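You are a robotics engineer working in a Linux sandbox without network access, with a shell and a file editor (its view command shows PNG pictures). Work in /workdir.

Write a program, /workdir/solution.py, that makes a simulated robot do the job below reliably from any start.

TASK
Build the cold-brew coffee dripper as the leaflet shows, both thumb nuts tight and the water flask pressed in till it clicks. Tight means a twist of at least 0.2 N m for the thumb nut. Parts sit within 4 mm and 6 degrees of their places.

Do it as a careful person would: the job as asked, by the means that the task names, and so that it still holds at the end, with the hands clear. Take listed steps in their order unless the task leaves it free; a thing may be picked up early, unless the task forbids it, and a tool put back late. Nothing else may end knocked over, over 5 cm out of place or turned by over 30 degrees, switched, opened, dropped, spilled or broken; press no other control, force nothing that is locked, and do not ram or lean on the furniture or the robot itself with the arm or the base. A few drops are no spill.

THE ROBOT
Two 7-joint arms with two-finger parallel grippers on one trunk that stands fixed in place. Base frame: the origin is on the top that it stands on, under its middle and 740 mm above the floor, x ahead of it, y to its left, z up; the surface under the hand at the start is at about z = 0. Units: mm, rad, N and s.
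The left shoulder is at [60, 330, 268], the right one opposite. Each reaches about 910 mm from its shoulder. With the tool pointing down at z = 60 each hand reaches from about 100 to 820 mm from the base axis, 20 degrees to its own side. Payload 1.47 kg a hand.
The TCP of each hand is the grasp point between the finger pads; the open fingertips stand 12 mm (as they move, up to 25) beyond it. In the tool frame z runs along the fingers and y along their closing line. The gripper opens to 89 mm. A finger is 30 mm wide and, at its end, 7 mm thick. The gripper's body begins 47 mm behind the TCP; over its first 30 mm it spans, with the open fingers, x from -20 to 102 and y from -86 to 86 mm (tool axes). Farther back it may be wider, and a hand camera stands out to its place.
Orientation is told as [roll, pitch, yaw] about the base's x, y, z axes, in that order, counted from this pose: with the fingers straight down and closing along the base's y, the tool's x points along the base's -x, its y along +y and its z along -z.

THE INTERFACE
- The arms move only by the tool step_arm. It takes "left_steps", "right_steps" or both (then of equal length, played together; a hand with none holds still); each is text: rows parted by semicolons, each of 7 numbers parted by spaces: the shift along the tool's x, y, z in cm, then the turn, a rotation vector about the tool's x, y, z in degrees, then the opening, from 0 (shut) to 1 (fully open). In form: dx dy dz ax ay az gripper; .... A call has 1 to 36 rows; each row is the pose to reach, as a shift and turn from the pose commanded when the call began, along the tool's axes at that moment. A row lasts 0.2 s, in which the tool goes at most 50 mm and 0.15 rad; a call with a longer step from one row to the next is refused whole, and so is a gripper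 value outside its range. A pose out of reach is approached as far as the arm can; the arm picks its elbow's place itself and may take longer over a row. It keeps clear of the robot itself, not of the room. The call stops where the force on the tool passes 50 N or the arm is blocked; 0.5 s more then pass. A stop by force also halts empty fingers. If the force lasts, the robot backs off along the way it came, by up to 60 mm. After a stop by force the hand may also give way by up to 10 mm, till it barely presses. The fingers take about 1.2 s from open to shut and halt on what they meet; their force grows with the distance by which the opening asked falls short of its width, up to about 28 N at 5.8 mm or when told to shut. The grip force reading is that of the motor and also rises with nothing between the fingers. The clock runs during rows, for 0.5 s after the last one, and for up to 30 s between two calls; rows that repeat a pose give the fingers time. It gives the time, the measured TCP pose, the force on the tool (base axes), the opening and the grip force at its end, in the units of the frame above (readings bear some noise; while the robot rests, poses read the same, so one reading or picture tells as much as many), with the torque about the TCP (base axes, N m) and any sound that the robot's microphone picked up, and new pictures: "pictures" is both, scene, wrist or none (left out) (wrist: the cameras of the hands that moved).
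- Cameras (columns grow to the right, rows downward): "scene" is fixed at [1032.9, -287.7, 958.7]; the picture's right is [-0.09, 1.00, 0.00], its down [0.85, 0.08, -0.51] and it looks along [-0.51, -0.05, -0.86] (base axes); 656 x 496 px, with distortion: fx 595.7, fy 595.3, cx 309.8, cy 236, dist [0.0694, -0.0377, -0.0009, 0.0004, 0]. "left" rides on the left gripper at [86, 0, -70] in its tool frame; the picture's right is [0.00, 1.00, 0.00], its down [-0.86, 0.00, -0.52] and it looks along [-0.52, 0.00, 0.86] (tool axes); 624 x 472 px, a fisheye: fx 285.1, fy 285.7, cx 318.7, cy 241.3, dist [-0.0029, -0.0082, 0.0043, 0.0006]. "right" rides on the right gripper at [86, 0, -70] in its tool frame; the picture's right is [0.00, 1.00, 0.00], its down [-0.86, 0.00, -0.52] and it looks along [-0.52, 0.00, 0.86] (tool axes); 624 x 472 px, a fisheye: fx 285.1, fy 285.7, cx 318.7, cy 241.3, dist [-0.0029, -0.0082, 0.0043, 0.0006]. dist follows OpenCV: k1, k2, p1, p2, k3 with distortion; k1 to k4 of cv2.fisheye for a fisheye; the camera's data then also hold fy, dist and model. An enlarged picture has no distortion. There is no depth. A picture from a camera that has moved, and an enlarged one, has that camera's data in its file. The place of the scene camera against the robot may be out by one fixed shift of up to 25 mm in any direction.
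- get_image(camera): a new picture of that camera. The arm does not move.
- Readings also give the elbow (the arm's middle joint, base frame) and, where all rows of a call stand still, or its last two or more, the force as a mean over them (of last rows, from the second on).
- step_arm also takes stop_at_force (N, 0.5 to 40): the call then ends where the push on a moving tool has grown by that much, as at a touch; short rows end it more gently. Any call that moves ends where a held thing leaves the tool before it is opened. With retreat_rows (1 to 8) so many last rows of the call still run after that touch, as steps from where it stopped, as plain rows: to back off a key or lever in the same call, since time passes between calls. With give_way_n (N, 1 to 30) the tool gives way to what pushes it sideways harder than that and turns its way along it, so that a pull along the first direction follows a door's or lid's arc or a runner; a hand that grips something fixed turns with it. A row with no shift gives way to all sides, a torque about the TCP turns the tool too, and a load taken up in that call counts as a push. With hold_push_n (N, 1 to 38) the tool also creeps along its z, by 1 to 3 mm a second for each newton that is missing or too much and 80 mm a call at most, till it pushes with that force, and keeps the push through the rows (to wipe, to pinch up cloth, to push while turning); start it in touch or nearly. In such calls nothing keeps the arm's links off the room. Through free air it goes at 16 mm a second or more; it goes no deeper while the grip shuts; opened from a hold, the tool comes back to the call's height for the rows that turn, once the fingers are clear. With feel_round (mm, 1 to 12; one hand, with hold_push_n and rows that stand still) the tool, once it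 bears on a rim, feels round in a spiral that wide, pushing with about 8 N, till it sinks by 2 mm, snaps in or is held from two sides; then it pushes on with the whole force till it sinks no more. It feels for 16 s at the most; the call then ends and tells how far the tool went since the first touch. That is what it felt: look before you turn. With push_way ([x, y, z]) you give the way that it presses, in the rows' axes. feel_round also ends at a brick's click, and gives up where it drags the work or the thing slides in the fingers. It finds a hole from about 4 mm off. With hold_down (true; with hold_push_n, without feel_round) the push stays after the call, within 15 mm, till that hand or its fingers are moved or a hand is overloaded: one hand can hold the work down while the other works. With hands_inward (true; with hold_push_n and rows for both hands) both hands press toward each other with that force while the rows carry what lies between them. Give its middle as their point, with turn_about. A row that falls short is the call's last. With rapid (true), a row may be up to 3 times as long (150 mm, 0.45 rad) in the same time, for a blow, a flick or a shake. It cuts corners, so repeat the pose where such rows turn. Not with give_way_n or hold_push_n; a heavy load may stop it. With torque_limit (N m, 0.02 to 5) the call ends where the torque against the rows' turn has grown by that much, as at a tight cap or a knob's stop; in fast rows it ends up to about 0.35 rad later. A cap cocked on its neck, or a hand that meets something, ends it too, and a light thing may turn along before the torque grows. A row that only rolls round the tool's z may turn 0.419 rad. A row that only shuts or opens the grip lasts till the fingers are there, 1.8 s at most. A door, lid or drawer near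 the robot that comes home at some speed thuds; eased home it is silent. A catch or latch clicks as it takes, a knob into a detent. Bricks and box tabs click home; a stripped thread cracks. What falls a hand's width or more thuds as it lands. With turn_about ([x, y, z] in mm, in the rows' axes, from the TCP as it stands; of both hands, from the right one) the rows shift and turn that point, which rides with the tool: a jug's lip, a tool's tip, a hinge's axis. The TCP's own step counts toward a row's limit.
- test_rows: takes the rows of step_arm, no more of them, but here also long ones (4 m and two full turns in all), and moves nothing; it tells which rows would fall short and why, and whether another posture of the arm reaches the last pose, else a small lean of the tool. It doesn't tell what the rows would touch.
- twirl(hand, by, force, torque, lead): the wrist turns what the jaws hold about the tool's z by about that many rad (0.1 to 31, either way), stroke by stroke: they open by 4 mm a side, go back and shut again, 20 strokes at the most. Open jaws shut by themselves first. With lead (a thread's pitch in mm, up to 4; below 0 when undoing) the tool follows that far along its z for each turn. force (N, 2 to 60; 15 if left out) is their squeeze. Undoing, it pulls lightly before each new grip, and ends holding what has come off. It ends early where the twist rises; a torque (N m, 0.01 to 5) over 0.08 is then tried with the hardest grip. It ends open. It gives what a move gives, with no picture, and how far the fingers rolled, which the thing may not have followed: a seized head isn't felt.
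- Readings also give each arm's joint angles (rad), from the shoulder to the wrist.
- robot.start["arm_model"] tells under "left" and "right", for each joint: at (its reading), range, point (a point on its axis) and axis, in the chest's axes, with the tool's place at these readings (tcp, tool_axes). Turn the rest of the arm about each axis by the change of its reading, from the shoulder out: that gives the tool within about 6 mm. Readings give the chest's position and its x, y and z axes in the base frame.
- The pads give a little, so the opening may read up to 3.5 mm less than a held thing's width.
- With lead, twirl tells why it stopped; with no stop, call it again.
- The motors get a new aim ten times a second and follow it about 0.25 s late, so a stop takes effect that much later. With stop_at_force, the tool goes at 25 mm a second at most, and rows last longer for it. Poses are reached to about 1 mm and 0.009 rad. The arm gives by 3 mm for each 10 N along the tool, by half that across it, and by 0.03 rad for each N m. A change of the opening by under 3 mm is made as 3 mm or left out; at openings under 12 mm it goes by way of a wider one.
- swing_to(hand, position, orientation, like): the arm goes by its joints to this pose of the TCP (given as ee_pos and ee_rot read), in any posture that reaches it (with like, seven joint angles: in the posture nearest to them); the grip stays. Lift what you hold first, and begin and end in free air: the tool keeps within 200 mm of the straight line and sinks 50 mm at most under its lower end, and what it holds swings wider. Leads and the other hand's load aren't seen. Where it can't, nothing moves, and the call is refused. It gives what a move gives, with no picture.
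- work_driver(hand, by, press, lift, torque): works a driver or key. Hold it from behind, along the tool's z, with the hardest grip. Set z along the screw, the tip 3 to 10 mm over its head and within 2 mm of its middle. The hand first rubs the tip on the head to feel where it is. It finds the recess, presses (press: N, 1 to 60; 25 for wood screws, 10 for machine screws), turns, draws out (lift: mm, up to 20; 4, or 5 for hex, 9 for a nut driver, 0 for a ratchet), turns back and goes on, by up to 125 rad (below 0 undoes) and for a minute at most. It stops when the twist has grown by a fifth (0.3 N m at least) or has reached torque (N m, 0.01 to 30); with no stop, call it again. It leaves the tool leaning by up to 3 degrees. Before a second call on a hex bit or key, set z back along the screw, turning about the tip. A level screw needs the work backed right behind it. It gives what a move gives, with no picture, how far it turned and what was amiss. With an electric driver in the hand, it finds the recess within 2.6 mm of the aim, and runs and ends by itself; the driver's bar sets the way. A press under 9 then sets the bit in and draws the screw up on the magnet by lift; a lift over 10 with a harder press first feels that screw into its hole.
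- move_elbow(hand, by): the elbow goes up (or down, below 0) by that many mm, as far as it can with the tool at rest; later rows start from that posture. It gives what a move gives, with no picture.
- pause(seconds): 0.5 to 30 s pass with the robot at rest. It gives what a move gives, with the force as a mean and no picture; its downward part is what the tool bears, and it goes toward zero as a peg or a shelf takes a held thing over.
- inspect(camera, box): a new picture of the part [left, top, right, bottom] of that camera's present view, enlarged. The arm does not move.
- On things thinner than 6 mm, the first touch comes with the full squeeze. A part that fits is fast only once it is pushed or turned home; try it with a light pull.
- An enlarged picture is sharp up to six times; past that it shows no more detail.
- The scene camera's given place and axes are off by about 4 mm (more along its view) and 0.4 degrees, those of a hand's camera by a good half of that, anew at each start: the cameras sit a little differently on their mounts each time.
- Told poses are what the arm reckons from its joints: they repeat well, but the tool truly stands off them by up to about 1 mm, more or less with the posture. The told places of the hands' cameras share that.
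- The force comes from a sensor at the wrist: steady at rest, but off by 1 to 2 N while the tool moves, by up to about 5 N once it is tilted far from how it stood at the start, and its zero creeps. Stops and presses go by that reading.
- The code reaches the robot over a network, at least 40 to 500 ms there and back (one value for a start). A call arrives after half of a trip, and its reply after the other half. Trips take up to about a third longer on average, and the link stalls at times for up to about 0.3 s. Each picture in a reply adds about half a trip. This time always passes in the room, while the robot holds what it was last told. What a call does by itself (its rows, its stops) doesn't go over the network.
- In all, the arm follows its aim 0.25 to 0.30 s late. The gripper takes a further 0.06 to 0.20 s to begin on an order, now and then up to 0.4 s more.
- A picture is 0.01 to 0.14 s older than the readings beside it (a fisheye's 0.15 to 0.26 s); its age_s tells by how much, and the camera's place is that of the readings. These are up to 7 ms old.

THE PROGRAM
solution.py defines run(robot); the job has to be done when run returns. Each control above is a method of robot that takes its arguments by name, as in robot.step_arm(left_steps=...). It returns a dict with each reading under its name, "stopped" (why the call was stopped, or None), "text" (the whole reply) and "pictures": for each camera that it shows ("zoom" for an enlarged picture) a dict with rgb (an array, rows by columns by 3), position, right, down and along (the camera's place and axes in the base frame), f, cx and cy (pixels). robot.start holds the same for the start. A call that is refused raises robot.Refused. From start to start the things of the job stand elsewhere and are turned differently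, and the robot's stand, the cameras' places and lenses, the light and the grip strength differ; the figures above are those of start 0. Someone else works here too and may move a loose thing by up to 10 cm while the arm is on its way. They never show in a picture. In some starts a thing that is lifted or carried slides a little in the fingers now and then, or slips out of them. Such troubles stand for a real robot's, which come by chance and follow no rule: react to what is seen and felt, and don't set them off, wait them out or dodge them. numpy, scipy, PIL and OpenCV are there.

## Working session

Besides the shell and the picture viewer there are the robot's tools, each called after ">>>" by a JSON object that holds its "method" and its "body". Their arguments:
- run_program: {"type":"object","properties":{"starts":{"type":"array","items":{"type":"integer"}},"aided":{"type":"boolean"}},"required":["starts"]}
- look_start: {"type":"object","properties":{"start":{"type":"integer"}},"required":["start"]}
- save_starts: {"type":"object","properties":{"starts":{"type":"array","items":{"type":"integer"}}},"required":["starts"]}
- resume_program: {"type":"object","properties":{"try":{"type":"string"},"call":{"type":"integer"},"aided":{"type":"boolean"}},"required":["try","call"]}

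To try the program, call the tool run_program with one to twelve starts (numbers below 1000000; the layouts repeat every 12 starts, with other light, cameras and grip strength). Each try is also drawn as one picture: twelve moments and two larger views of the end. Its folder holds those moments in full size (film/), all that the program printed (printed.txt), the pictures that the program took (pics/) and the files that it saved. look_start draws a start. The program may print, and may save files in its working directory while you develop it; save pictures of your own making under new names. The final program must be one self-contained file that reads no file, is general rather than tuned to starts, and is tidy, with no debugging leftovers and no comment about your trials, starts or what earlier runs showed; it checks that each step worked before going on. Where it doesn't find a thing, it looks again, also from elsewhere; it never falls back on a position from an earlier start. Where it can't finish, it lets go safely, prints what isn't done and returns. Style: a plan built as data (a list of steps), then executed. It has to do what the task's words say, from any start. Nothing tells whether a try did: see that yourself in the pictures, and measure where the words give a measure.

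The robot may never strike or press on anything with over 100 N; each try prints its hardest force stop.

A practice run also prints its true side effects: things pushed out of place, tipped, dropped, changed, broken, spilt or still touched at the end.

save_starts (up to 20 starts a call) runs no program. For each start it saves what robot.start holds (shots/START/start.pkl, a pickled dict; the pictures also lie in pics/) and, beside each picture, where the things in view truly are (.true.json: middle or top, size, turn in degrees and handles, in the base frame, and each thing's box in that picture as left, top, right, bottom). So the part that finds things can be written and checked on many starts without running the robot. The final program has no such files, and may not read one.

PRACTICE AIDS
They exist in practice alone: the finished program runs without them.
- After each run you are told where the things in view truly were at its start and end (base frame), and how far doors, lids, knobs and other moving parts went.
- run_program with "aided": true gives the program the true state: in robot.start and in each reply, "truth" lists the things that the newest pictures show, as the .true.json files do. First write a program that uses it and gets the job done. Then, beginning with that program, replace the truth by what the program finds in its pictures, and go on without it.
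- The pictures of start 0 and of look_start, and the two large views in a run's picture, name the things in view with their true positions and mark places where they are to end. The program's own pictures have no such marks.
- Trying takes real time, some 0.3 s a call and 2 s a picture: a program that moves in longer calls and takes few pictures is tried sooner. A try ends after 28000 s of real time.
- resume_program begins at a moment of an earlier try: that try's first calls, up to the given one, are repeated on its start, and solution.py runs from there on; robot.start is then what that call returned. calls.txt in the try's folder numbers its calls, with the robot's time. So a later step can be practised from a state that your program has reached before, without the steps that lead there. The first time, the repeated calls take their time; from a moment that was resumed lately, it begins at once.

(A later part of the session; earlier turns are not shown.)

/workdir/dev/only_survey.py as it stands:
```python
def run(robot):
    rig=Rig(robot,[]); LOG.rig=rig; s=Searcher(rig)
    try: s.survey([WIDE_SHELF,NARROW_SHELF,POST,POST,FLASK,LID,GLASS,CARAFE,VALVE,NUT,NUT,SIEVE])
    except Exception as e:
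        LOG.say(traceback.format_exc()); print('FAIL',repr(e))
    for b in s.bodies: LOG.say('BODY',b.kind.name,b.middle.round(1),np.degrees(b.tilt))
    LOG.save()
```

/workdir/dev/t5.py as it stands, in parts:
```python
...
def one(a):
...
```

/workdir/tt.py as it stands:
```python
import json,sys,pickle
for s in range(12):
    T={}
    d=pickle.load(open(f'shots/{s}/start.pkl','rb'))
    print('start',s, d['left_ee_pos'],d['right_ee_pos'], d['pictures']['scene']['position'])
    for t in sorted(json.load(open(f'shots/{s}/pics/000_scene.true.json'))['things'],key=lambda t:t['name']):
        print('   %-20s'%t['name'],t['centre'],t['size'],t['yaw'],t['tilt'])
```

```bash
cd /workdir && cat src/80_work.py src/90_plan.py dev/log.py dev/only_survey.py dev/t5.py dev/sv.py dev/fake.py dev/v.py lg
```

```text
# ---------------------------------------------------------------- working


@dataclass
class Fit:
    """A step that sets a part on its hosts, with its foot at a place in the frame of each."""
    name: str
    kind: Kind
    hosts: tuple
    place: tuple
    entry: float        # how far above its place the part begins to be guided
    gate: float         # how far above its place the guide gets tight
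    finish: str = ""    # "screw" or "press"


class Builder:
    """Carries out the steps of the plan."""

    def __init__(self, robot):
        self.bodies, self.parts = [], {}
        self.rig = Rig(robot, self.bodies)
        self.planner, self.scout = self.rig.planner, Scout(self.rig)

    def hosts(self, step):
        return [self.parts[name] for name in step.hosts]

    def seat(self, step):
        """Where a step's part belongs, by the latest that is known of its hosts."""
        hosts, plinth = self.hosts(step), self.parts["plinth"]
        gates = np.array([to_world(host.pose, step.place + step.gate * Z) for host in hosts])
        along = gates[0] - gates[1] if len(hosts) == 2 else plinth.pose[:3, 0]
        return Seat(frame(gates.mean(0) - step.gate * Z, spin(2, np.arctan2(along[1], along[0]))), step.entry)

    def pick(self, body, visit):
        arm, tool = self.rig.arms[visit.side], inverse(visit.grip)
        self.rig.open(arm, visit.opening)
        self.rig.swing(arm, visit.back_joints)
        for play, way in ((2.5, 35), (1.2, 0)):
            if not self.scout.track(arm, body, play):
                raise Setback(f"the {body.kind.name} isn't where it was")
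            goal = body.pose @ tool
            self.rig.glide(arm, shifted(goal, -way * goal[:3, 2]), 10 if way else 4, stop_at_force=6)
        self.rig.open(arm, 0)
        if abs(arm.gap + 1.5 - body.kind.grip[2]) > 4:
            raise Setback(f"the fingers missed the {body.kind.name}")
        arm.hold(body, arm.pose @ with_axis_across(inverse(arm.pose) @ body.pose, body.kind))
        change = arm.pose @ inverse(visit.pose)
        self.rig.step(arm, [shifted(change @ pose, 0) for pose in visit.lifts], stop_at_force=15)
        self.scout.weigh_up(arm, 1.5)
        return arm

    def over(self, arm, seat, height):
        """The tool pose, nearest to the present one, that holds a part squarely at a height over its seat."""
        body = arm.held
        axes = turn_onto(body.pose[:3, 2], seat.pose[:3, 2]) @ body.pose[:3, :3]
        if body.kind.folds:
            skew = np.arctan2(*(axes.T @ seat.pose[:3, 0])[1::-1])
            axes = axes @ spin(2, wrap(body.kind.folds * skew) / body.kind.folds)
        return frame(seat.pose[:3, 3] + height * Z, axes) @ inverse(arm.grip)

    def descend(self, arm, seat, gate):
        """Lowers a held part till it meets something; gives its height over the seat."""
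        start = arm.held.pose[2, 3] - seat.pose[2, 3]
        heights = [start]
        while heights[-1] > -6:
            heights.append(heights[-1] - (4 if 8 < heights[-1] < gate - 4 else 1))
        self.rig.step(arm, [shifted(arm.pose, (height - start) * Z) for height in heights[1:]], stop_at_force=5)
        return arm.held.pose[2, 3] - seat.pose[2, 3]

    def insert(self, arm, step):
        for play, height in ((1.5, step.entry + 15), (1.0, step.gate + 5), (0.8, step.gate + 3)):
            self.scout.gauge(arm, self.seat(step).pose[:3, 3] + step.gate * Z, play)
            seat = self.seat(step)
            goal = self.over(arm, seat, height)
            miss = (goal @ arm.grip - arm.held.pose)[:3, 3]
            LOG.say("miss", miss, "h", arm.held.pose[2, 3] - seat.pose[2, 3], "turn", np.degrees(apart(goal, arm.pose)[1]))  #DEV
            self.rig.glide(arm, goal if apart(goal, arm.pose)[1] > 0.012 else shifted(arm.pose, miss), 5, stop_at_force=5)
        for _ in range(5):
            height = self.descend(arm, seat, step.gate)
            LOG.say("stop at", height, arm.force)  #DEV
            if height < 2.5 or step.finish:
                break
            self.rig.step(arm, [arm.pose] * 2, hold_push_n=10, feel_round=3, push_way=(-arm.pose[2, :3]).tolist())
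            LOG.say("felt", arm.held.pose[2, 3] - seat.pose[2, 3], arm.force)  #DEV

    def screw(self, arm):
        for _ in range(5):
            reply = self.rig.call("twirl", hand=arm.side, by=31, force=15, torque=0.3, lead=1.25)
            LOG.say("twirl", arm.pose[:3, 3], reply["text"].split("time:")[0][:400])  #DEV
            if reply["stopped"]:
                break

    def press(self, arm):
        reply = self.rig.step(arm, [shifted(arm.pose, -Z * k) for k in range(1, 20)], stop_at_force=40)
        LOG.say("press", arm.pose[:3, 3], arm.force, reply["text"][-300:])  #DEV

    def release(self, arm, visit):
        body, arm.held = arm.held, None
        self.rig.open(arm, visit.opening)
        self.rig.glide(arm, arm.pose @ inverse(visit.pose) @ visit.backs[-1], 10, stop_at_force=8)

    def install(self, step):
        body = next(body for body in self.bodies if body.kind is step.kind and body.home is None)
        axial = step.finish == "screw"
        for _ in range(4):
            visit = self.planner.transfer(body, [self.seat(step)], axial)
            if visit:
                break
            self.relay(body)
        arm = self.pick(body, visit)
        visit = self.planner.placing(arm.side, body, [self.seat(step)], arm.grip)
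        if not visit:
            raise Setback("no placing")
        self.rig.swing(arm, visit.lift_joints)
        self.insert(arm, step)
        if step.finish:
            getattr(self, step.finish)(arm)
        self.release(arm, visit)
        self.scout.check(arm, body)
        LOG.say("DONE", step.name, to_local(self.seat(step).pose, body.pose[:3, 3]), np.degrees(body.tilt))  #DEV
        seat = self.seat(step).pose
        body.pose = frame(seat[:3, 3] if step.finish != "screw" else seat[:3, 3] - 13 * Z, seat[:3, :3])
        body.home = inverse(self.parts["plinth"].pose) @ body.pose
        self.parts[step.name] = body

    def relay(self, body):
        for lying in (False, True):
            seats = self.planner.resting_places(body, lying)
            visit = self.planner.transfer(body, seats)
            if visit:
                break
        arm = self.pick(body, visit)
        visit = self.planner.placing(arm.side, body, seats, arm.grip)
        self.rig.swing(arm, visit.lift_joints)
        self.scout.weigh_up(arm, 1.5)
        seat = Seat(visit.pose @ visit.grip)
        self.rig.glide(arm, self.over(arm, seat, 6), 10, stop_at_force=5)
        self.descend(arm, seat, 0)
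        self.release(arm, visit)


# ---------------------------------------------------------------- the plan

POSTS = ("first post", "second post")
PLAN = [
    Fit("first post", POST, ("plinth",), (SPAN, 0, 8), 26, 26),
    Fit("second post", POST, ("plinth",), (-SPAN, 0, 8), 26, 26),
    Fit("carafe", CARAFE, ("plinth",), (0, 0, 34), 4, 4),
    Fit("wide shelf", WIDE_SHELF, POSTS, (0, 0, 123.7), 122, 98),
    Fit("grounds glass", GLASS, ("wide shelf",), (0, 0, -12), 22, 22),
    Fit("sieve", SIEVE, ("grounds glass",), (0, 0, 45.1), 25, 25),
    Fit("narrow shelf", NARROW_SHELF, POSTS, (0, 0, 221.7), 24, 24),
    Fit("first nut", NUT, POSTS[:1], (0, 0, 245), 1, 1, "screw"),
    Fit("second nut", NUT, POSTS[1:], (0, 0, 245), 1, 1, "screw"),
    Fit("valve", VALVE, ("narrow shelf",), (0, 0, -18), 28, 19),
    Fit("flask", FLASK, ("valve",), (0, 0, 32), 14, 14, "press"),
    Fit("lid", LID, ("flask",), (0, 0, 78), 7, 7),
]


import pickle,time as _time,traceback,sys
np.set_printoptions(precision=2,suppress=True,linewidth=200)
class Log:
    def __init__(s): s.fits=[]; s.lines=[]; s.n=0; s.t=0; s.vs={}; s.rig=None
    def call(s,control,args,reply):
        s.n+=1; s.t=reply['time']
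        side=args.get('hand') or ('left' if 'left_steps' in args else 'right')
        if control!='pause': s.lines.append(f"   [{s.n}] t{s.t:.0f} {control} {side[0]} { {k:(v if k[-5:]!='steps' else v.count(';')+1) for k,v in args.items() if k not in ('hand','like','position','orientation','push_way')} } -> {reply[side+'_ee_pos']} F{reply[side+'_contact_force']} g{reply[side+'_finger_gap']} {(reply['stopped'] or '').split('; the commanded')[0]} {[l for l in reply['text'].splitlines() if not l.startswith(('left','right','time','chest','stopped'))] or ''}")
    def pic(s): s.n+=1
    def say(s,*a):
        s.lines.append(' '.join(('%.2f'%x if isinstance(x,(float,np.floating)) else str(x)) for x in a).replace('np.float64','').replace('array','').replace('\n',' '))
    def keep(s,items,play): s.items,s.play=items,play
    def pack(s,v):
        if not hasattr(v,'packed'): v.packed=cv2.imencode('.jpg',v.rgb,[1,96])[1]
        return dict(png=v.packed,f=v.focal,c=v.centre,model=v.model,dist=v.dist,camera=v.camera,grey=v.grey,arms=getattr(v,'arms',None),cam=getattr(v,'cam',None))
    def views(s,tag,views):
        if s.rig: s.vs.setdefault(tag,[]).append(dict(views=[s.pack(v) for v in views],bodies=[(b.kind.name,b.pose) for b in s.rig.planner.bodies]))
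    def fit(s,views,ag):
        if not s.rig: return
        f=sys._getframe(1); tag=f.f_back.f_code.co_name if f.f_code.co_name=='best_fit' else f.f_code.co_name
        names={id(k.shape):k.name for k in globals().values() if isinstance(k,Kind)}
        b=s.items[0][1]; b=b.rides_on or b
        s.say(f'  fit#{len(s.fits)}',tag,names.get(id(s.items[0][0])),f'| {ag:.2f} p{s.play} {b.departure[:3].round(1)} {np.degrees(b.departure[3:]).round(1)}')
        s.fits.append(dict(tag=tag,views=[s.pack(v) for v in views],
            items=[(names.get(id(sh)),b.pose,b.prior@inverse(b.pivot),b.stiffness,b.pivot) for sh,b in s.items],ag=[ag],arms={k:(a.pose,a.joints,a.gap) for k,a in s.rig.arms.items()},bodies=[(b.kind.name,b.pose) for b in s.rig.planner.bodies]))
    def save(s):
        open('log.txt','w').write('\n'.join(s.lines)); pickle.dump(s.fits,open('fits.pkl','wb')); pickle.dump(s.vs,open('views.pkl','wb'))
LOG=Log()
def run(robot):
    rig=Rig(robot,[]); LOG.rig=rig; s=Searcher(rig)
    try: s.survey([WIDE_SHELF,NARROW_SHELF,POST,POST,FLASK,LID,GLASS,CARAFE,VALVE,NUT,NUT,SIEVE])
    except Exception as e:
        LOG.say(traceback.format_exc()); print('FAIL',repr(e))
    for b in s.bodies: LOG.say('BODY',b.kind.name,b.middle.round(1),np.degrees(b.tilt))
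    LOG.save()
from fv import *
import resource
exec(open('log.py').read())
REF=L('ref.pkl')
def grey_of(vs,board):
    rng=np.random.default_rng(0); p=to_world(board,np.c_[rng.uniform(-360,360,1500),rng.uniform(-160,160,1500),np.full(1500,11)])
    return np.median(np.vstack([v.sample(tones(v,.8),v.project(p[v.shows(p)])) for v in vs]),0)
ORDER=(NARROW_SHELF,WIDE_SHELF,POST,POST,FLASK,LID,GLASS,CARAFE,VALVE,NUT,NUT,SIEVE)
def data(a):
    if 'start' in a:
        e=L(rundir(a)+'/views.pkl')['tour'][0]; s=int(a.split('start')[1])%12
        return s,[mkview(w) for w in e['views']],[Body(BYNAME[n],p) for n,p in e['bodies']]
    s=int(a); V,P,info=calibrated(s)
    vs=[v for v in V if v.tag=='wide' and v.cam=='right']; g=grey_of(vs,BP)
    for v in vs: v.grey=g
    ref=[Body(BYNAME[n],p) for n,p,a in REF[s]]; board=[b for b in ref if b.kind is BOARD][0]
    return s,vs,[Body(TABLE,board.pose),board,Body(FIXTURES,board.pose),*[b for b in ref if b.kind in (LEAFLET,PLINTH)]]
def one(a):
    s,vs,known=data(a); out=[]; T=truth(s); t0=time.time()
    board=[b for b in known if b.kind is BOARD][0]
    t=time.time(); poll=Poll(vs,board.pose,(560,380),[b for b in known if b.kind is LEAFLET]); out.append('%s poll %.1f'%(a,time.time()-t))
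    for k in ORDER:
        t=time.time(); res=[]
        for sp in poll.spots(k,known,5):
            m,p=recognise(k,vs,sp,known)
            if p is None: continue
            b=Body(k,p); r=min([r for r in T if KINDS[r['name']] is k],key=lambda r:np.linalg.norm(r['centre']-b.middle))
            res.append((m,np.linalg.norm(r['centre']-b.middle),abs(np.degrees(b.tilt)-r['tilt']),b))
            if m>0.95: break
        best=sorted(res,key=lambda r:-r[0])[:1]
        known+=[r[3] for r in best]
        bad=not best or any(r[1]>4 or r[2]>8 for r in best)
        if bad or len(res)>1 or best[0][0]<.8: out.append('  %s %-13s %4.1fs '%('BAD' if bad else '   ',k.name,time.time()-t)+' | '.join('%.2f %.0f %.0f'%r[:3] for r in res))
    out[0]+=' total %.0fs %dMB'%(time.time()-t0,resource.getrusage(0).ru_maxrss/1e3)
    return '\n'.join(out)
if __name__=='__main__':
    from multiprocessing import Pool
    for r in Pool(2).imap(one,sys.argv[1:]): print(r)
from v import *
def load(run):
    out=[]
    for e in L(f'/workdir/runs/{run}/survey.pkl'):
        pic=dict(rgb=cv2.imdecode(e['png'],1),f=e['f'][0],fy=e['f'][1],cx=e['c'][0],cy=e['c'][1],model=e['model'],dist=e['dist'])
        blinds=[(b.shape,b.pose,3.0) for b in ROBOT]
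        for s,(pose,q,gap) in e['arms'].items():
            blinds.append((hand(gap).shape,pose,1.2) if s==e['cam'] else (Shape(Balls(*whole_arm(s,q))),np.eye(4),15.))
        if e['cam']!='scene': e['camera'][:3,3]=to_world(e['arms'][e['cam']][0],(85.65,0,-70.3))
        v=View(pic,e['camera'],blinds,USUAL_GREY); v.tag=e['tag']; v.cam=e['cam']; out.append(v)
    return out
import json,time
RUNS={int(r.split('start')[1])%12:r.split('/')[-1] for r in glob.glob('/workdir/runs/009_*')+glob.glob('/workdir/runs/010_*')}
KINDS={'stepped post':POST,'small carafe':CARAFE,'wide shelf':WIDE_SHELF,'narrow shelf':NARROW_SHELF,'grounds glass':GLASS,'drip sieve':SIEVE,'drip valve':VALVE,'flask lid':LID,'thumb nut':NUT,'water flask':FLASK,'dripper plinth':PLINTH,'dripper leaflet':LEAFLET,'dripper parts board':BOARD}
BYNAME={k.name:k for k in [*KINDS.values(),FIXTURES]}
BP=frame((396,-226,0),spin(2,np.radians(135)))
def truth(s):
    out=[]
    for c in ('scene','left','right'):
        for t in json.load(open(f'/workdir/shots/{s}/pics/000_{c}.true.json'))['things']:
            if t['name'] in KINDS and not any(o['centre']==t['centre'] for o in out): out.append(t)
    return out
def calibrated(s):
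    V=load(RUNS[s]); P=frame((354,-269,11),BP[:3,:3]); info={}
    for cam in ('right','left'):
        vs=[v for v in V if v.tag=='cal' and v.cam==cam]
        cor=Belief(np.eye(4),3,.007); b=Belief(P,(5,5,5),(.003,.003,.05)) if cam=='right' else Belief(P,1,.003)
        a,=fit([(PLINTH.shape,b)],vs,(),(7,5,3,2,1.2,.8,.6),[.3]*len(vs),cor)
        info[cam]=(a,b.pose,cor.departure)
        if cam=='right': P=b.pose
        for v in V:
            if v.cam==cam and v.tag!='cal': v.camera=v.camera@cor.pose
    return V,P,info
"""kinematic stand-in for the robot, to shake out code"""
from v import *
import json,time
class Fake:
    class Refused(Exception): pass
    def __init__(s,n):
        s.start=L(f'/workdir/shots/{n}/start.pkl'); s.start['truth']=json.load(open(f'/workdir/shots/{n}/pics/000_scene.true.json'))['things']
        s.r=dict(s.start); s.n=0
    def swing_to(s,hand,position,orientation,like):
        s.r[hand+'_ee_pos']=position; s.r[hand+'_ee_rot']=orientation; s.r[hand+'_joint angles']=like; s.n+=1; s.r['time']+=1; return s.r
    def pause(s,seconds): return s.r
    def get_image(s,camera): return s.r
    def inspect(s,camera,box): return {'pictures':{'zoom':s.r['pictures'][camera]}}
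    def step_arm(s,**k):
        side='left' if 'left_steps' in k else 'right'; row=np.array(k[side+'_steps'].split(';')[-1].split(),float)
        p=frame(s.r[side+'_ee_pos'],Rotation.from_euler('xyz',s.r[side+'_ee_rot']).as_matrix()@POINTING_DOWN); g=p@frame(row[:3]*10,turn(np.radians(row[3:6])))
        q=follow(side,np.array(s.r[side+'_joint angles']),straight(p,g))
        s.r[side+'_ee_pos']=g[:3,3]; s.r[side+'_ee_rot']=Rotation.from_matrix(g[:3,:3]@POINTING_DOWN).as_euler('xyz')
        if q is not None: s.r[side+'_joint angles']=q[-1]
        s.r[side+'_finger_gap']=row[6]*88.9; return s.r
    def twirl(s,**k): return s.r
import sys,glob,pickle
from PIL import Image, ImageDraw
exec(''.join(open(f).read() for f in sorted(glob.glob('/workdir/src/*.py'))))
np.set_printoptions(precision=3,suppress=True,linewidth=160)
def L(f): return pickle.load(open(f,'rb'))
def told(p): return frame(p['position'],Rotation.from_matrix(np.array([p['right'],p['down'],p['along']]).T).as_matrix())
def draw(view,bodies,spacing=1.5,scale=1,gain=1.3,others=()):
    im=np.clip(view.rgb*gain,0,255).astype('u1')
    if scale!=1: im=cv2.resize(im,None,fx=scale,fy=scale,interpolation=cv2.INTER_CUBIC)
    for k,(s,p) in enumerate(bodies):
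        pts,_=visible_edges(s,p,view,others,spacing)
        for u in (view.project(to_world(p,pts))+.5)*scale-.5:
            cv2.circle(im,tuple(int(round(a*16)) for a in u),10,[(255,0,0),(0,255,0),(0,255,255),(255,0,255)][k%4],-1,cv2.LINE_AA,4)
    return im
def tile(ims,cols,out='/workdir/pics/m.png',size=None):
    if size: ims=[cv2.resize(i,(size,int(size*i.shape[0]/i.shape[1])),interpolation=cv2.INTER_AREA) for i in ims]
    h=max(i.shape[0] for i in ims);w=max(i.shape[1] for i in ims)
    W=np.zeros((h*((len(ims)+cols-1)//cols),w*min(cols,len(ims)),3),'u1')
    for k,i in enumerate(ims): W[k//cols*h:k//cols*h+i.shape[0],k%cols*w:k%cols*w+i.shape[1]]=i
    Image.fromarray(W).save(out)
#!/bin/sh
# lg run [grep -v pattern]
f=$(ls -d /workdir/runs/$1*)/log.txt
sed -e "s/'right_steps': //; s/'left_steps': //; s/stop_at_force/saf/; s/stopped in row/row/; s/ (right hand): the force on the tool changed by as much as was asked/ TOUCH/" $f | grep -v "${2:-swing_to\|step_arm r {1}}" | cut -c1-${3:-260}
```

View /workdir/start0/pics/000_scene.png

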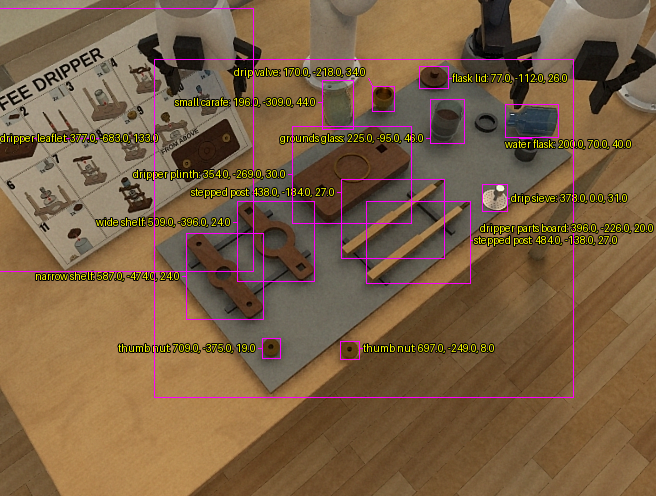

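```bash
cd /workdir && python3 tt.py | cut -c1-220 | head -60; ls runs; cat dev/fv.py dev/t6.py dev/t8.py
```

```text
start 0 [462.0, -18.3, 364.9] [404.9, -496.9, 285.1] [1032.9 -287.7  958.7]
   drip sieve           [378.0, 0.0, 31.0] [46.0, 46.0, 40.0] -56.0 0
   drip valve           [170.0, -218.0, 34.0] [42.0, 42.0, 46.0] -98.0 0
   dripper leaflet      [377.0, -683.0, 133.0] [420.0, 193.0, 265.0] 137.0 0
   dripper parts board  [396.0, -226.0, 20.0] [740.0, 340.0, 39.0] 135.0 0
   dripper plinth       [354.0, -269.0, 30.0] [210.0, 110.0, 38.0] 135.0 0
   flask lid            [77.0, -112.0, 26.0] [58.0, 58.0, 30.0] 15.0 0
   grounds glass        [225.0, -95.0, 46.0] [55.0, 55.0, 70.0] 175.0 0
   narrow shelf         [587.0, -474.0, 24.0] [190.0, 54.0, 10.0] -135.0 0
   small carafe         [196.0, -309.0, 44.0] [58.0, 58.0, 79.0] 161.0 13
   stepped post         [438.0, -184.0, 27.0] [16.0, 16.0, 246.0] 51.0 90
   stepped post         [484.0, -138.0, 27.0] [16.0, 16.0, 246.0] 51.0 90
   thumb nut            [709.0, -375.0, 19.0] [27.0, 27.0, 16.0] -100.0 0
   thumb nut            [697.0, -249.0, 8.0] [27.0, 27.0, 16.0] 62.0 0
   water flask          [200.0, 70.0, 40.0] [58.0, 58.0, 85.0] -165.0 90
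   wide shelf           [509.0, -396.0, 24.0] [190.0, 74.0, 10.0] -135.0 0
start 1 [317.2, -43.7, 370.3] [346.9, -539.1, 354.1] [1160.2 -420.4  878.4]
   drip sieve           [185.0, -153.0, 31.0] [46.0, 46.0, 40.0] -174.0 0
   drip valve           [246.0, 11.0, 34.0] [42.0, 42.0, 46.0] -59.0 0
   dripper leaflet      [402.0, -713.0, 133.0] [420.0, 193.0, 265.0] 140.0 0
   dripper parts board  [396.0, -226.0, 20.0] [740.0, 340.0, 39.0] 135.0 0
   dripper plinth       [354.0, -269.0, 30.0] [210.0, 110.0, 38.0] 135.0 0
   flask lid            [113.0, -85.0, 26.0] [58.0, 58.0, 30.0] 135.0 0
   grounds glass        [262.0, -85.0, 46.0] [55.0, 55.0, 70.0] 135.0 0
   narrow shelf         [587.0, -474.0, 24.0] [190.0, 54.0, 10.0] -135.0 0
   small carafe         [127.0, -230.0, 45.0] [58.0, 58.0, 79.0] -125.0 17
   stepped post         [438.0, -184.0, 27.0] [16.0, 16.0, 246.0] 51.0 90
   stepped post         [484.0, -138.0, 27.0] [16.0, 16.0, 246.0] 51.0 90
   thumb nut            [450.0, -21.0, 8.0] [27.0, 27.0, 16.0] 45.0 0
   thumb nut            [629.0, -232.0, 19.0] [27.0, 27.0, 16.0] 2.0 0
   water flask          [328.0, -30.0, 40.0] [58.0, 58.0, 85.0] 175.0 90
   wide shelf           [509.0, -396.0, 24.0] [190.0, 74.0, 10.0] -135.0 0
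start 2 [463.0, -5.3, 355.0] [440.2, -495.8, 264.8] [1072.7 -215.2  901.5]
   drip sieve           [456.0, -25.0, 27.0] [46.0, 46.0, 40.0] -176.0 23
   drip valve           [356.0, 86.0, 17.0] [42.0, 42.0, 46.0] 23.0 67
   dripper leaflet      [388.0, -686.0, 133.0] [420.0, 193.0, 265.0] 137.0 0
   dripper parts board  [396.0, -226.0, 20.0] [740.0, 340.0, 39.0] 135.0 0
   dripper plinth       [354.0, -269.0, 30.0] [210.0, 110.0, 38.0] 135.0 0
   flask lid            [149.0, -45.0, 26.0] [58.0, 58.0, 30.0] 82.0 0
   grounds glass        [203.0, 93.0, 46.0] [55.0, 55.0, 70.0] 11.0 0
   narrow shelf         [587.0, -474.0, 24.0] [190.0, 54.0, 10.0] -135.0 0
   small carafe         [83.0, -130.0, 50.0] [58.0, 58.0, 79.0] 120.0 0
   stepped post         [438.0, -184.0, 27.0] [16.0, 16.0, 246.0] 52.0 90
   stepped post         [484.0, -138.0, 27.0] [16.0, 16.0, 246.0] 52.0 90
   thumb nut            [371.0, -424.0, 19.0] [27.0, 27.0, 16.0] -159.0 0
   thumb nut            [718.0, -283.0, 8.0] [27.0, 27.0, 16.0] -159.0 0
   water flask          [178.0, -292.0, 32.0] [58.0, 58.0, 85.0] -112.0 63
   wide shelf           [509.0, -396.0, 24.0] [190.0, 74.0, 10.0] -135.0 0
start 3 [384.4, -73.3, 302.9] [341.9, -519.6, 370.0] [1517.6 -488.6  944.3]
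   drip sieve           [403.0, 32.0, 26.0] [46.0, 46.0, 40.0] 128.0 19
   drip valve           [91.0, -181.0, 23.0] [42.0, 42.0, 46.0] -117.0 0
   dripper leaflet      [376.0, -657.0, 133.0] [420.0, 193.0, 265.0] 135.0 0
   dripper parts board  [396.0, -226.0, 20.0] [740.0, 340.0, 39.0] 135.0 0
   dripper plinth       [354.0, -269.0, 30.0] [210.0, 110.0, 38.0] 135.0 0
   flask lid            [185.0, 123.0, 20.0] [58.0, 58.0, 30.0] -166.0 14
   grounds glass        [334.0, -28.0, 46.0] [55.0, 55.0, 70.0] 79.0 0
   narrow shelf         [587.0, -474.0, 24.0] [190.0, 54.0, 10.0] -135.0 0
   small carafe         [165.0, -144.0, 50.0] [58.0, 58.0, 79.0] -52.0 0
   stepped post         [438.0, -184.0, 27.0] [16.0, 16.0, 246.0] 53.0 90
   stepped post         [484.0, -138.0, 27.0] [16.0, 16.0, 246.0] 53.0 90
002_start1
003_start0
005_start0
006_start0
007_start10
007_start9
008_start0
009_start0
009_start13
010_start11
010_start15
010_start18
010_start2
010_start20
010_start22
010_start4
010_start5
010_start7
010_start9
011_start0
012_start0
013_start0
014_start0
015_start0
015_start9
"""fv.py run cols idx... : overlay logged fits"""
from sv import *
BYNAME={k.name:k for k in globals().values() if isinstance(k,Kind)}
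def mkview(w,arms=None):
    pic=dict(rgb=cv2.imdecode(w['png'],1),f=w['f'][0],fy=w['f'][1],cx=w['c'][0],cy=w['c'][1],model=w['model'],dist=w['dist'])
    blinds=[(b.shape,b.pose,3.0) for b in ROBOT]
    for s,(pose,q,gap) in (w.get('arms') or arms).items():
        blinds.append((hand(gap).shape,pose,1.2) if np.linalg.norm(pose[:3,3]-w['camera'][:3,3])<130 else (Shape(Balls(*whole_arm(s,q))),np.eye(4),15.))
    v=View(pic,w['camera'],blinds,w['grey']); v.cam=w.get('cam'); return v
def rundir(run): return glob.glob(f'/workdir/runs/{run}*')[0] if 'start' not in run else f'/workdir/runs/{run}'
def getfit(run,i,F={}):
    if run not in F: F[run]=L(rundir(run)+'/fits.pkl')
    e=F[run][i]
    return e,[mkview(w,e['arms']) for w in e['views']]
def overlay(v,items,spacing=2.5):
    im=np.clip(v.rgb*1.3,0,255).astype('u1')
    for k,(s,p) in enumerate(items):
        pts,_=visible_edges(s,p,v,[(a,b,.5) for j,(a,b) in enumerate(items) if j!=k],spacing)
        for u in v.project(to_world(p,pts)): cv2.circle(im,tuple(int(round(a*16)) for a in u),14,[(255,0,0),(0,255,0),(0,255,255),(255,0,255)][k%4],-1,cv2.LINE_AA,4)
    return im
if __name__=='__main__':
    ims=[]; run=sys.argv[1]
    for i in sys.argv[3:]:
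        if ':' in i: run,i=i.split(':')
        e,vs=getfit(run,int(i))
        for v in vs[:2]:
            im=overlay(v,[(BYNAME[n].shape,p) for n,p,*_ in e['items']])
            cv2.putText(im,f"{i} {e['tag']} "+' '.join('%.2f'%a for a in e['ag']),(4,20),0,.7,(255,255,0),2,cv2.LINE_AA); ims.append(im)
    tile(ims,int(sys.argv[2]),size=min(624,1800//int(sys.argv[2])))
from sv import *
REF=L('ref.pkl')
def world(s):
    ref=[Body(BYNAME[n],p) for n,p,a in REF[s]]; board=[b for b in ref if b.kind is BOARD][0]
    bodies=[Body(TABLE,board.pose),*ref]
    if not any(b.kind is FIXTURES for b in ref): bodies.append(Body(FIXTURES,board.pose))
    if not any(b.kind is LEAFLET for b in ref): bodies.append(Body(LEAFLET,frame((348,-666,0),spin(2,np.radians(140)))))
    st=L(f'/workdir/shots/{s}/start.pkl'); arms={k:Arm(k,st) for k in SIDES}; pl=Planner(bodies,arms)
    park={}
    for k,p in (('left',(250,520,330)),('right',(130,-600,400))):
        arms[k].joints=arms[k].rest if k=='left' else np.array([0,0,0.2,1.6,0,1.5,0])
    return bodies,pl
F=8
SEQ=[(POST,(SPAN,0,F),28),(POST,(-SPAN,0,F),28),(CARAFE,(0,0,34),4),(WIDE_SHELF,(0,0,F+124),122),(GLASS,(0,0,F+112),22),(SIEVE,(0,0,F+157.1),25),
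 (NARROW_SHELF,(0,0,F+222),24),(NUT,(SPAN,0,F+232),14),(NUT,(-SPAN,0,F+232),14),(VALVE,(0,0,F+204),28),(FLASK,(0,0,F+236),14),(LID,(0,0,F+314),7)]
ONLY=[k for k,*_ in SEQ]
def one(s):
    bodies,pl=world(s); P=[b for b in bodies if b.kind is PLINTH][0]; out=[]
    for k,at,entry in SEQ:
        if k not in ONLY:
            b=[b for b in bodies if b.kind is k and b.home is None][0]; b.pose=P.pose@frame(at); b.home=1; continue
        b=[b for b in bodies if b.kind is k and b.home is None][0]; seat=Seat(P.pose@frame(at),entry); t=time.time()
        v=pl.transfer(b,[seat],k is NUT)
        for _ in range(3):
            if v: break
            for lying in (False,True):
                seats=pl.resting_places(b,lying); r=pl.transfer(b,seats)
                if r: break
            if not r: break
            p=pl.placing(r.side,b,seats,r.grip); tool=inverse(r.grip)
            out.append('%d RELAY %s tilt%4.0f lying %d %s lean %.0f %s op %.0f cost %.1f %.1f down %.0f %.0f to %s %.1fs'%(s,k.name,np.degrees(b.tilt),lying,r.side,-np.degrees(np.arctan2(r.grip[0,2]*-1,-r.grip[2,2])),to_world(r.grip,b.shape.middle).round(),r.opening,r.cost,p.cost,np.degrees(angle_between(r.pose[:3,2],-Z)),np.degrees(angle_between(p.pose[:3,2],-Z)),p.pose[:3,3].round(),time.time()-t))
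            b.pose=p.pose@p.grip
            v=pl.transfer(b,[seat],k is NUT)
        if v:
            p=pl.placing(v.side,b,[seat],v.grip); tool=inverse(v.grip); lean=np.degrees(np.arctan2(v.grip[0,2]*-1,-v.grip[2,2]))
            out.append('%d %-13s tilt%4.0f %-5s lean%4.0f z%5.1f op%3.0f/%3.0f cost %.1f %.1f  down%4.0f %.1fs'%(s,k.name,np.degrees(b.tilt),v.side,-lean,tool[2,3],v.opening,p.opening,v.cost,p.cost,np.degrees(angle_between(v.pose[:3,2],-Z)),time.time()-t))
        else: out.append('%d %-13s tilt%4.0f NONE at %s %.1fs'%(s,k.name,np.degrees(b.tilt),b.middle.round(),time.time()-t))
        b.pose=seat.pose; b.home=1
    return '\n'.join(out)
if __name__=='__main__':
    from multiprocessing import Pool
    for r in Pool(2).imap(one,[int(a) for a in sys.argv[1:]]): print(r)
from fv import *
def restore(run,i,held=None):
    e,vs=getfit(run,i); s=int(glob.glob(f'/workdir/runs/{run}*')[0].split('start')[1])
    names={k.name:k for k in globals().values() if isinstance(k,Kind)}
    bodies=[Body(names[n],p) for n,p in e['bodies']]
    st=L(f'/workdir/shots/{s%12}/start.pkl'); arms={k:Arm(k,st) for k in SIDES}; pl=Planner(bodies,arms)
    for k,(pose,q,gap) in e['arms'].items():
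        a=arms[k]; a.pose,a.joints,a.gap=pose,q,gap
        for b in bodies:
            if b.kind.grip and abs(gap-b.kind.grip[2])<4 and np.linalg.norm(b.middle-pose[:3,3])<60: a.held=b; a.grip=inverse(pose)@b.pose
    return e,vs,bodies,pl,arms
if __name__=='__main__':
    e,vs,bodies,pl,arms=restore('012',11); a=arms['right']
    P=[b for b in bodies if b.kind is PLINTH][0]
    v=pl.placing('right',a.held,[Seat(P.pose@frame((-SPAN,0,8)),28)],a.grip)
    print(a.joints,v.lift_joints,v.pose,v.cost)
    t=time.time(); r=pl.route(a,v.lift_joints); print(r,time.time()-t,[tool_pose('right',q)[:3,3] for q in r])
```

```bash
cd /workdir/dev && sed -i 's/a,=fit(/a=fit(/' sv.py && cat > p1.py <<'E'
import cProfile,pstats,sys
from t5 import *
cProfile.run("print(one(sys.argv[1]))",'/tmp/p')
pstats.Stats('/tmp/p').sort_stats('cumtime').print_stats(32)
E
python3 p1.py 015_start0 | cut -c1-170 | grep -v "^$"
```

```text
015_start0 poll 1.6 total 49s 269MB
      narrow shelf   3.1s 0.40 625 5 | 1.17 1 1
      wide shelf     2.2s 0.31 513 5 | 1.08 1 1
      post           8.7s 0.70 91 0 | 1.20 2 0
      post           4.8s 0.70 91 0 | 1.11 2 0
      grounds glass  8.1s 0.52 2 1 | -0.10 710 30 | 0.06 403 38
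      sieve          8.8s 0.94 2 1 | 0.64 413 63 | 0.32 396 51 | 0.35 543 61 | -0.10 354 119
Tue Dec 29 02:22:42 2026    /tmp/p
         10111378 function calls (10086249 primitive calls) in 49.414 seconds
   Ordered by: cumulative time
   List reduced from 376 to 32 due to restriction <32>
   ncalls  tottime  percall  cumtime  percall filename:lineno(function)
        1    0.000    0.000   49.414   49.414 {built-in method builtins.exec}
        1    0.000    0.000   49.414   49.414 <string>:1(<module>)
        1    0.001    0.001   49.414   49.414 /workdir/dev/t5.py:18(one)
       23    0.003    0.000   45.943    1.998 <string>:880(recognise)
       22    0.054    0.002   33.956    1.543 <string>:840(guesses)
     9479    0.081    0.000   21.729    0.002 {built-in method builtins.sum}
    43725    0.065    0.000   21.648    0.000 <string>:848(<genexpr>)
    34260   10.245    0.000   21.583    0.001 <string>:789(scores)
    23996    3.331    0.000   18.431    0.001 <string>:289(hides)
     1620    0.747    0.000   17.011    0.011 <string>:495(shows)
      124    0.380    0.003   11.630    0.094 <string>:759(__init__)
       64    0.003    0.000   11.579    0.181 <string>:887(refined)
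       64    0.226    0.004   10.644    0.166 <string>:597(fit)
   491441    9.530    0.000    9.530    0.000 {method 'reduce' of 'numpy.ufunc' objects}
39487/14368    0.014    0.000    9.439    0.001 {built-in method builtins.max}
    42135    0.140    0.000    8.275    0.000 <string>:272(distance)
      964    0.020    0.000    7.660    0.008 <string>:553(visible_edges)
     1697    0.056    0.000    4.910    0.003 <string>:283(edges)
    41923    2.878    0.000    4.138    0.000 <string>:221(distance)
    68733    0.074    0.000    2.925    0.000 {method 'mean' of 'numpy.ndarray' objects}
    60131    1.991    0.000    2.856    0.000 <string>:123(__call__)
      733    0.078    0.000    2.426    0.003 <string>:807(sketch)
   137040    1.307    0.000    2.132    0.000 <string>:781(cells)
      958    0.629    0.001    2.077    0.002 <string>:521(match_edges)
    77381    0.544    0.000    2.034    0.000 <string>:20(unit)
    36959    0.285    0.000    1.969    0.000 <string>:185(distance)
   102780    0.649    0.000    1.809    0.000 <string>:785(index)
```

```bash
cd /workdir/dev && python3 t5.py 015_start9 0 1 2 3 4 5 6 7 8 9 10 11 | cut -c1-150
```

```text
015_start9 poll 3.3 total 69s 233MB
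      narrow shelf   2.2s 0.35 582 1 | 1.03 1 2
      wide shelf     1.9s 0.26 487 10 | 1.03 1 0
      post           6.4s 0.75 90 1 | 1.06 1 0
      flask          1.8s 0.79 1 1
      grounds glass 16.3s 0.51 4 2 | -0.55 764 60 | -0.05 833 9 | -0.66 577 0 | 0.23 861 58
      valve          9.1s 0.87 1 4 | 0.14 382 173 | -0.56 681 128 | 0.55 366 126
  BAD thumb nut      2.4s 1.04 4 179
  BAD thumb nut      8.1s 0.74 6 167 | 0.27 554 64 | 0.48 563 54
      sieve          8.3s 0.85 1 1 | 0.43 335 105 | 0.63 524 55 | -0.15 362 49 | 0.53 454 15
0 poll 1.6 total 67s 229MB
      narrow shelf   2.6s 0.41 616 1 | 1.17 2 0
      wide shelf     2.5s 0.26 508 5 | 1.13 2 0
      post          10.4s 0.87 46 0 | 1.19 2 0
      post          18.9s 0.87 46 0 | 1.21 1 0
  BAD grounds glass 10.7s 0.66 2 2 | 0.78 587 50 | -0.38 519 149
      carafe         3.3s 0.76 1 4 | 0.35 223 22
1 poll 1.8 total 43s 301MB
      narrow shelf   1.8s 0.42 612 4 | 1.12 3 0
      wide shelf     2.1s 0.28 496 5 | 1.09 2 1
      post           6.4s 0.77 48 0 | 1.10 3 0
      grounds glass  7.5s 0.50 4 1 | -0.25 550 90 | -0.94 526 124
  BAD carafe         1.9s 0.47 13 7
      sieve          8.8s 0.58 259 141 | 0.27 426 136 | 0.92 1 0 | -0.16 480 150 | 0.61 203 106
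2 poll 1.5 total 42s 296MB
      narrow shelf   1.9s 0.43 613 1 | 1.17 2 0
      wide shelf     2.1s 0.35 499 4 | 1.15 2 0
      post           3.2s 0.65 72 1 | 1.20 2 0
      grounds glass  7.6s 0.74 1 0 | -0.32 584 90 | -0.78 692 115
      carafe         4.6s 0.91 1 1 | -0.58 264 28
      sieve          8.4s 0.58 553 148 | 0.59 466 132 | 0.90 1 1 | 0.64 455 10 | 0.30 440 16
3 poll 1.9 total 57s 301MB
      narrow shelf   2.4s 0.25 714 6 | 1.17 2 0
      wide shelf     1.9s 0.19 605 6 | 1.15 2 0
      post           7.7s 0.73 47 0 | 1.04 2 0
      flask          1.8s 0.75 2 2
      grounds glass 16.4s 0.61 1 1 | 0.54 462 19 | -1.05 531 121 | -0.13 690 134 | 0.16 477 122
      sieve          8.8s 0.48 396 19 | 0.62 544 151 | 0.89 2 0 | 0.55 452 14 | -0.13 473 78
4 poll 1.4 total 41s 300MB
      narrow shelf   1.4s 0.41 614 5 | 1.20 0 1
      wide shelf     1.7s 0.36 496 5 | 1.21 0 0
  BAD post           3.7s 1.04 21 0
      grounds glass  4.6s 0.67 3 2 | 0.50 514 149 | -0.48 487 116
      thumb nut      3.7s 0.92 1 3 | 0.97 0 2
      thumb nut      8.1s 0.92 1 3 | -0.39 761 150 | 0.17 729 40 | -0.30 696 138 | 0.42 611 56
      sieve          4.8s 0.51 501 170 | 0.65 401 29 | 1.01 1 0
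5 poll 3.1 total 45s 300MB
      narrow shelf   2.8s 0.34 577 4 | 1.15 1 0
      wide shelf     2.2s 0.19 461 3 | 1.14 1 0
  BAD post           4.9s 0.95 29 0
      grounds glass  5.8s 0.60 3 1 | 0.36 490 41 | -0.32 493 115 | 0.33 374 158
      carafe         2.3s 0.77 3 0
      sieve          8.3s 0.57 477 31 | 0.52 171 113 | 0.93 1 1 | 0.54 406 55 | -0.11 668 139
6 poll 1.5 total 73s 301MB
  BAD narrow shelf   2.2s 0.37 602 14 | 1.04 5 0
  BAD wide shelf     5.0s 0.24 491 2 | 0.94 5 0 | -0.36 495 3 | 0.14 403 2
  BAD post           6.1s 1.03 4 0
  BAD flask          2.7s 0.79 4 3
      grounds glass  5.4s 0.65 3 1 | 0.40 516 27 | 0.17 495 146
      valve         13.4s 0.92 2 2 | 0.36 549 136 | 0.03 635 122 | 0.18 488 90 | -0.60 430 137
  BAD thumb nut      7.3s 0.89 3 12 | 0.85 4 2 | -0.09 582 95 | -0.41 611 34 | -0.54 450 52
      thumb nut      6.0s 0.84 4 2 | -0.09 582 95 | -0.41 611 34 | -0.54 450 52 | 0.36 486 40
      sieve         11.0s 0.45 469 135 | 0.80 4 0 | 0.51 226 41 | -0.19 642 153 | 0.07 313 55
7 poll 1.3 total 53s 300MB
      narrow shelf   1.2s 0.19 556 2 | 1.14 2 0
  BAD grounds glass  7.8s 0.26 518 56 | 0.40 7 8 | -0.98 532 166
      sieve         12.5s 0.41 248 170 | 0.62 415 21 | 0.94 1 0 | 0.36 191 42 | -0.12 553 145
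8 poll 1.4 total 48s 310MB
      narrow shelf   1.8s 0.31 685 6 | 1.18 0 0
      wide shelf     1.9s 0.30 580 4 | 1.19 0 0
      post           8.5s 0.52 74 0 | 0.62 81 1 | 1.11 1 0
  BAD grounds glass  7.1s 0.47 6 14 | 0.54 572 22 | -0.59 471 123
      sieve          9.1s 0.54 409 18 | 0.32 271 9 | 0.47 336 25 | 0.12 652 96 | 0.79 1 1
9 poll 1.4 total 66s 303MB
      narrow shelf   4.7s -0.44 284 3 | 0.30 578 3 | 1.09 1 0
      wide shelf     5.4s -0.56 239 1 | 0.21 474 2 | 1.13 1 1
      lid            6.8s 0.09 381 57 | 0.95 1 0 | -0.36 713 142 | 0.25 579 126
      grounds glass  9.3s 0.04 657 60 | -0.53 766 32 | 0.70 3 1
      carafe         1.7s 0.72 4 7
      valve          7.4s 0.95 1 1 | -0.10 388 167 | -0.15 666 145 | 0.15 513 43 | 0.26 573 39
  BAD thumb nut      6.9s 0.82 3 178 | -0.36 502 72 | -0.34 465 62 | 0.22 492 109 | 0.55 501 95
      sieve          8.3s 0.32 506 177 | 0.50 516 108 | 0.57 358 34 | 0.89 0 0 | 0.61 597 52
10 poll 1.6 total 51s 311MB
      narrow shelf   2.1s 0.27 469 4 | 1.06 2 0
      wide shelf     2.1s 0.23 369 5 | 1.08 1 0
      grounds glass  8.2s 0.63 1 0 | 0.08 464 89 | -0.83 560 106 | -0.76 429 163
      thumb nut      7.3s 0.90 1 5 | 0.91 1 3 | -0.45 720 42 | 0.38 570 141 | -0.52 683 13
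      thumb nut      6.4s 0.90 1 5 | -0.45 720 42 | 0.38 570 141 | -0.52 683 13 | -0.62 528 39
      sieve          7.4s 0.40 212 6 | 0.47 447 107 | 0.68 405 51 | 0.61 393 26 | 0.78 1 0
11 poll 1.6 total 48s 303MB
      narrow shelf   2.2s 0.42 630 1 | 1.12 1 1
      wide shelf     3.1s 0.23 514 2 | 1.11 2 1
      grounds glass  7.6s 0.63 2 1 | 0.63 514 5 | -0.95 484 129
      sieve          8.7s 0.68 507 74 | 0.93 1 0 | 0.63 392 35 | 0.54 416 39 | 0.30 401 160
```

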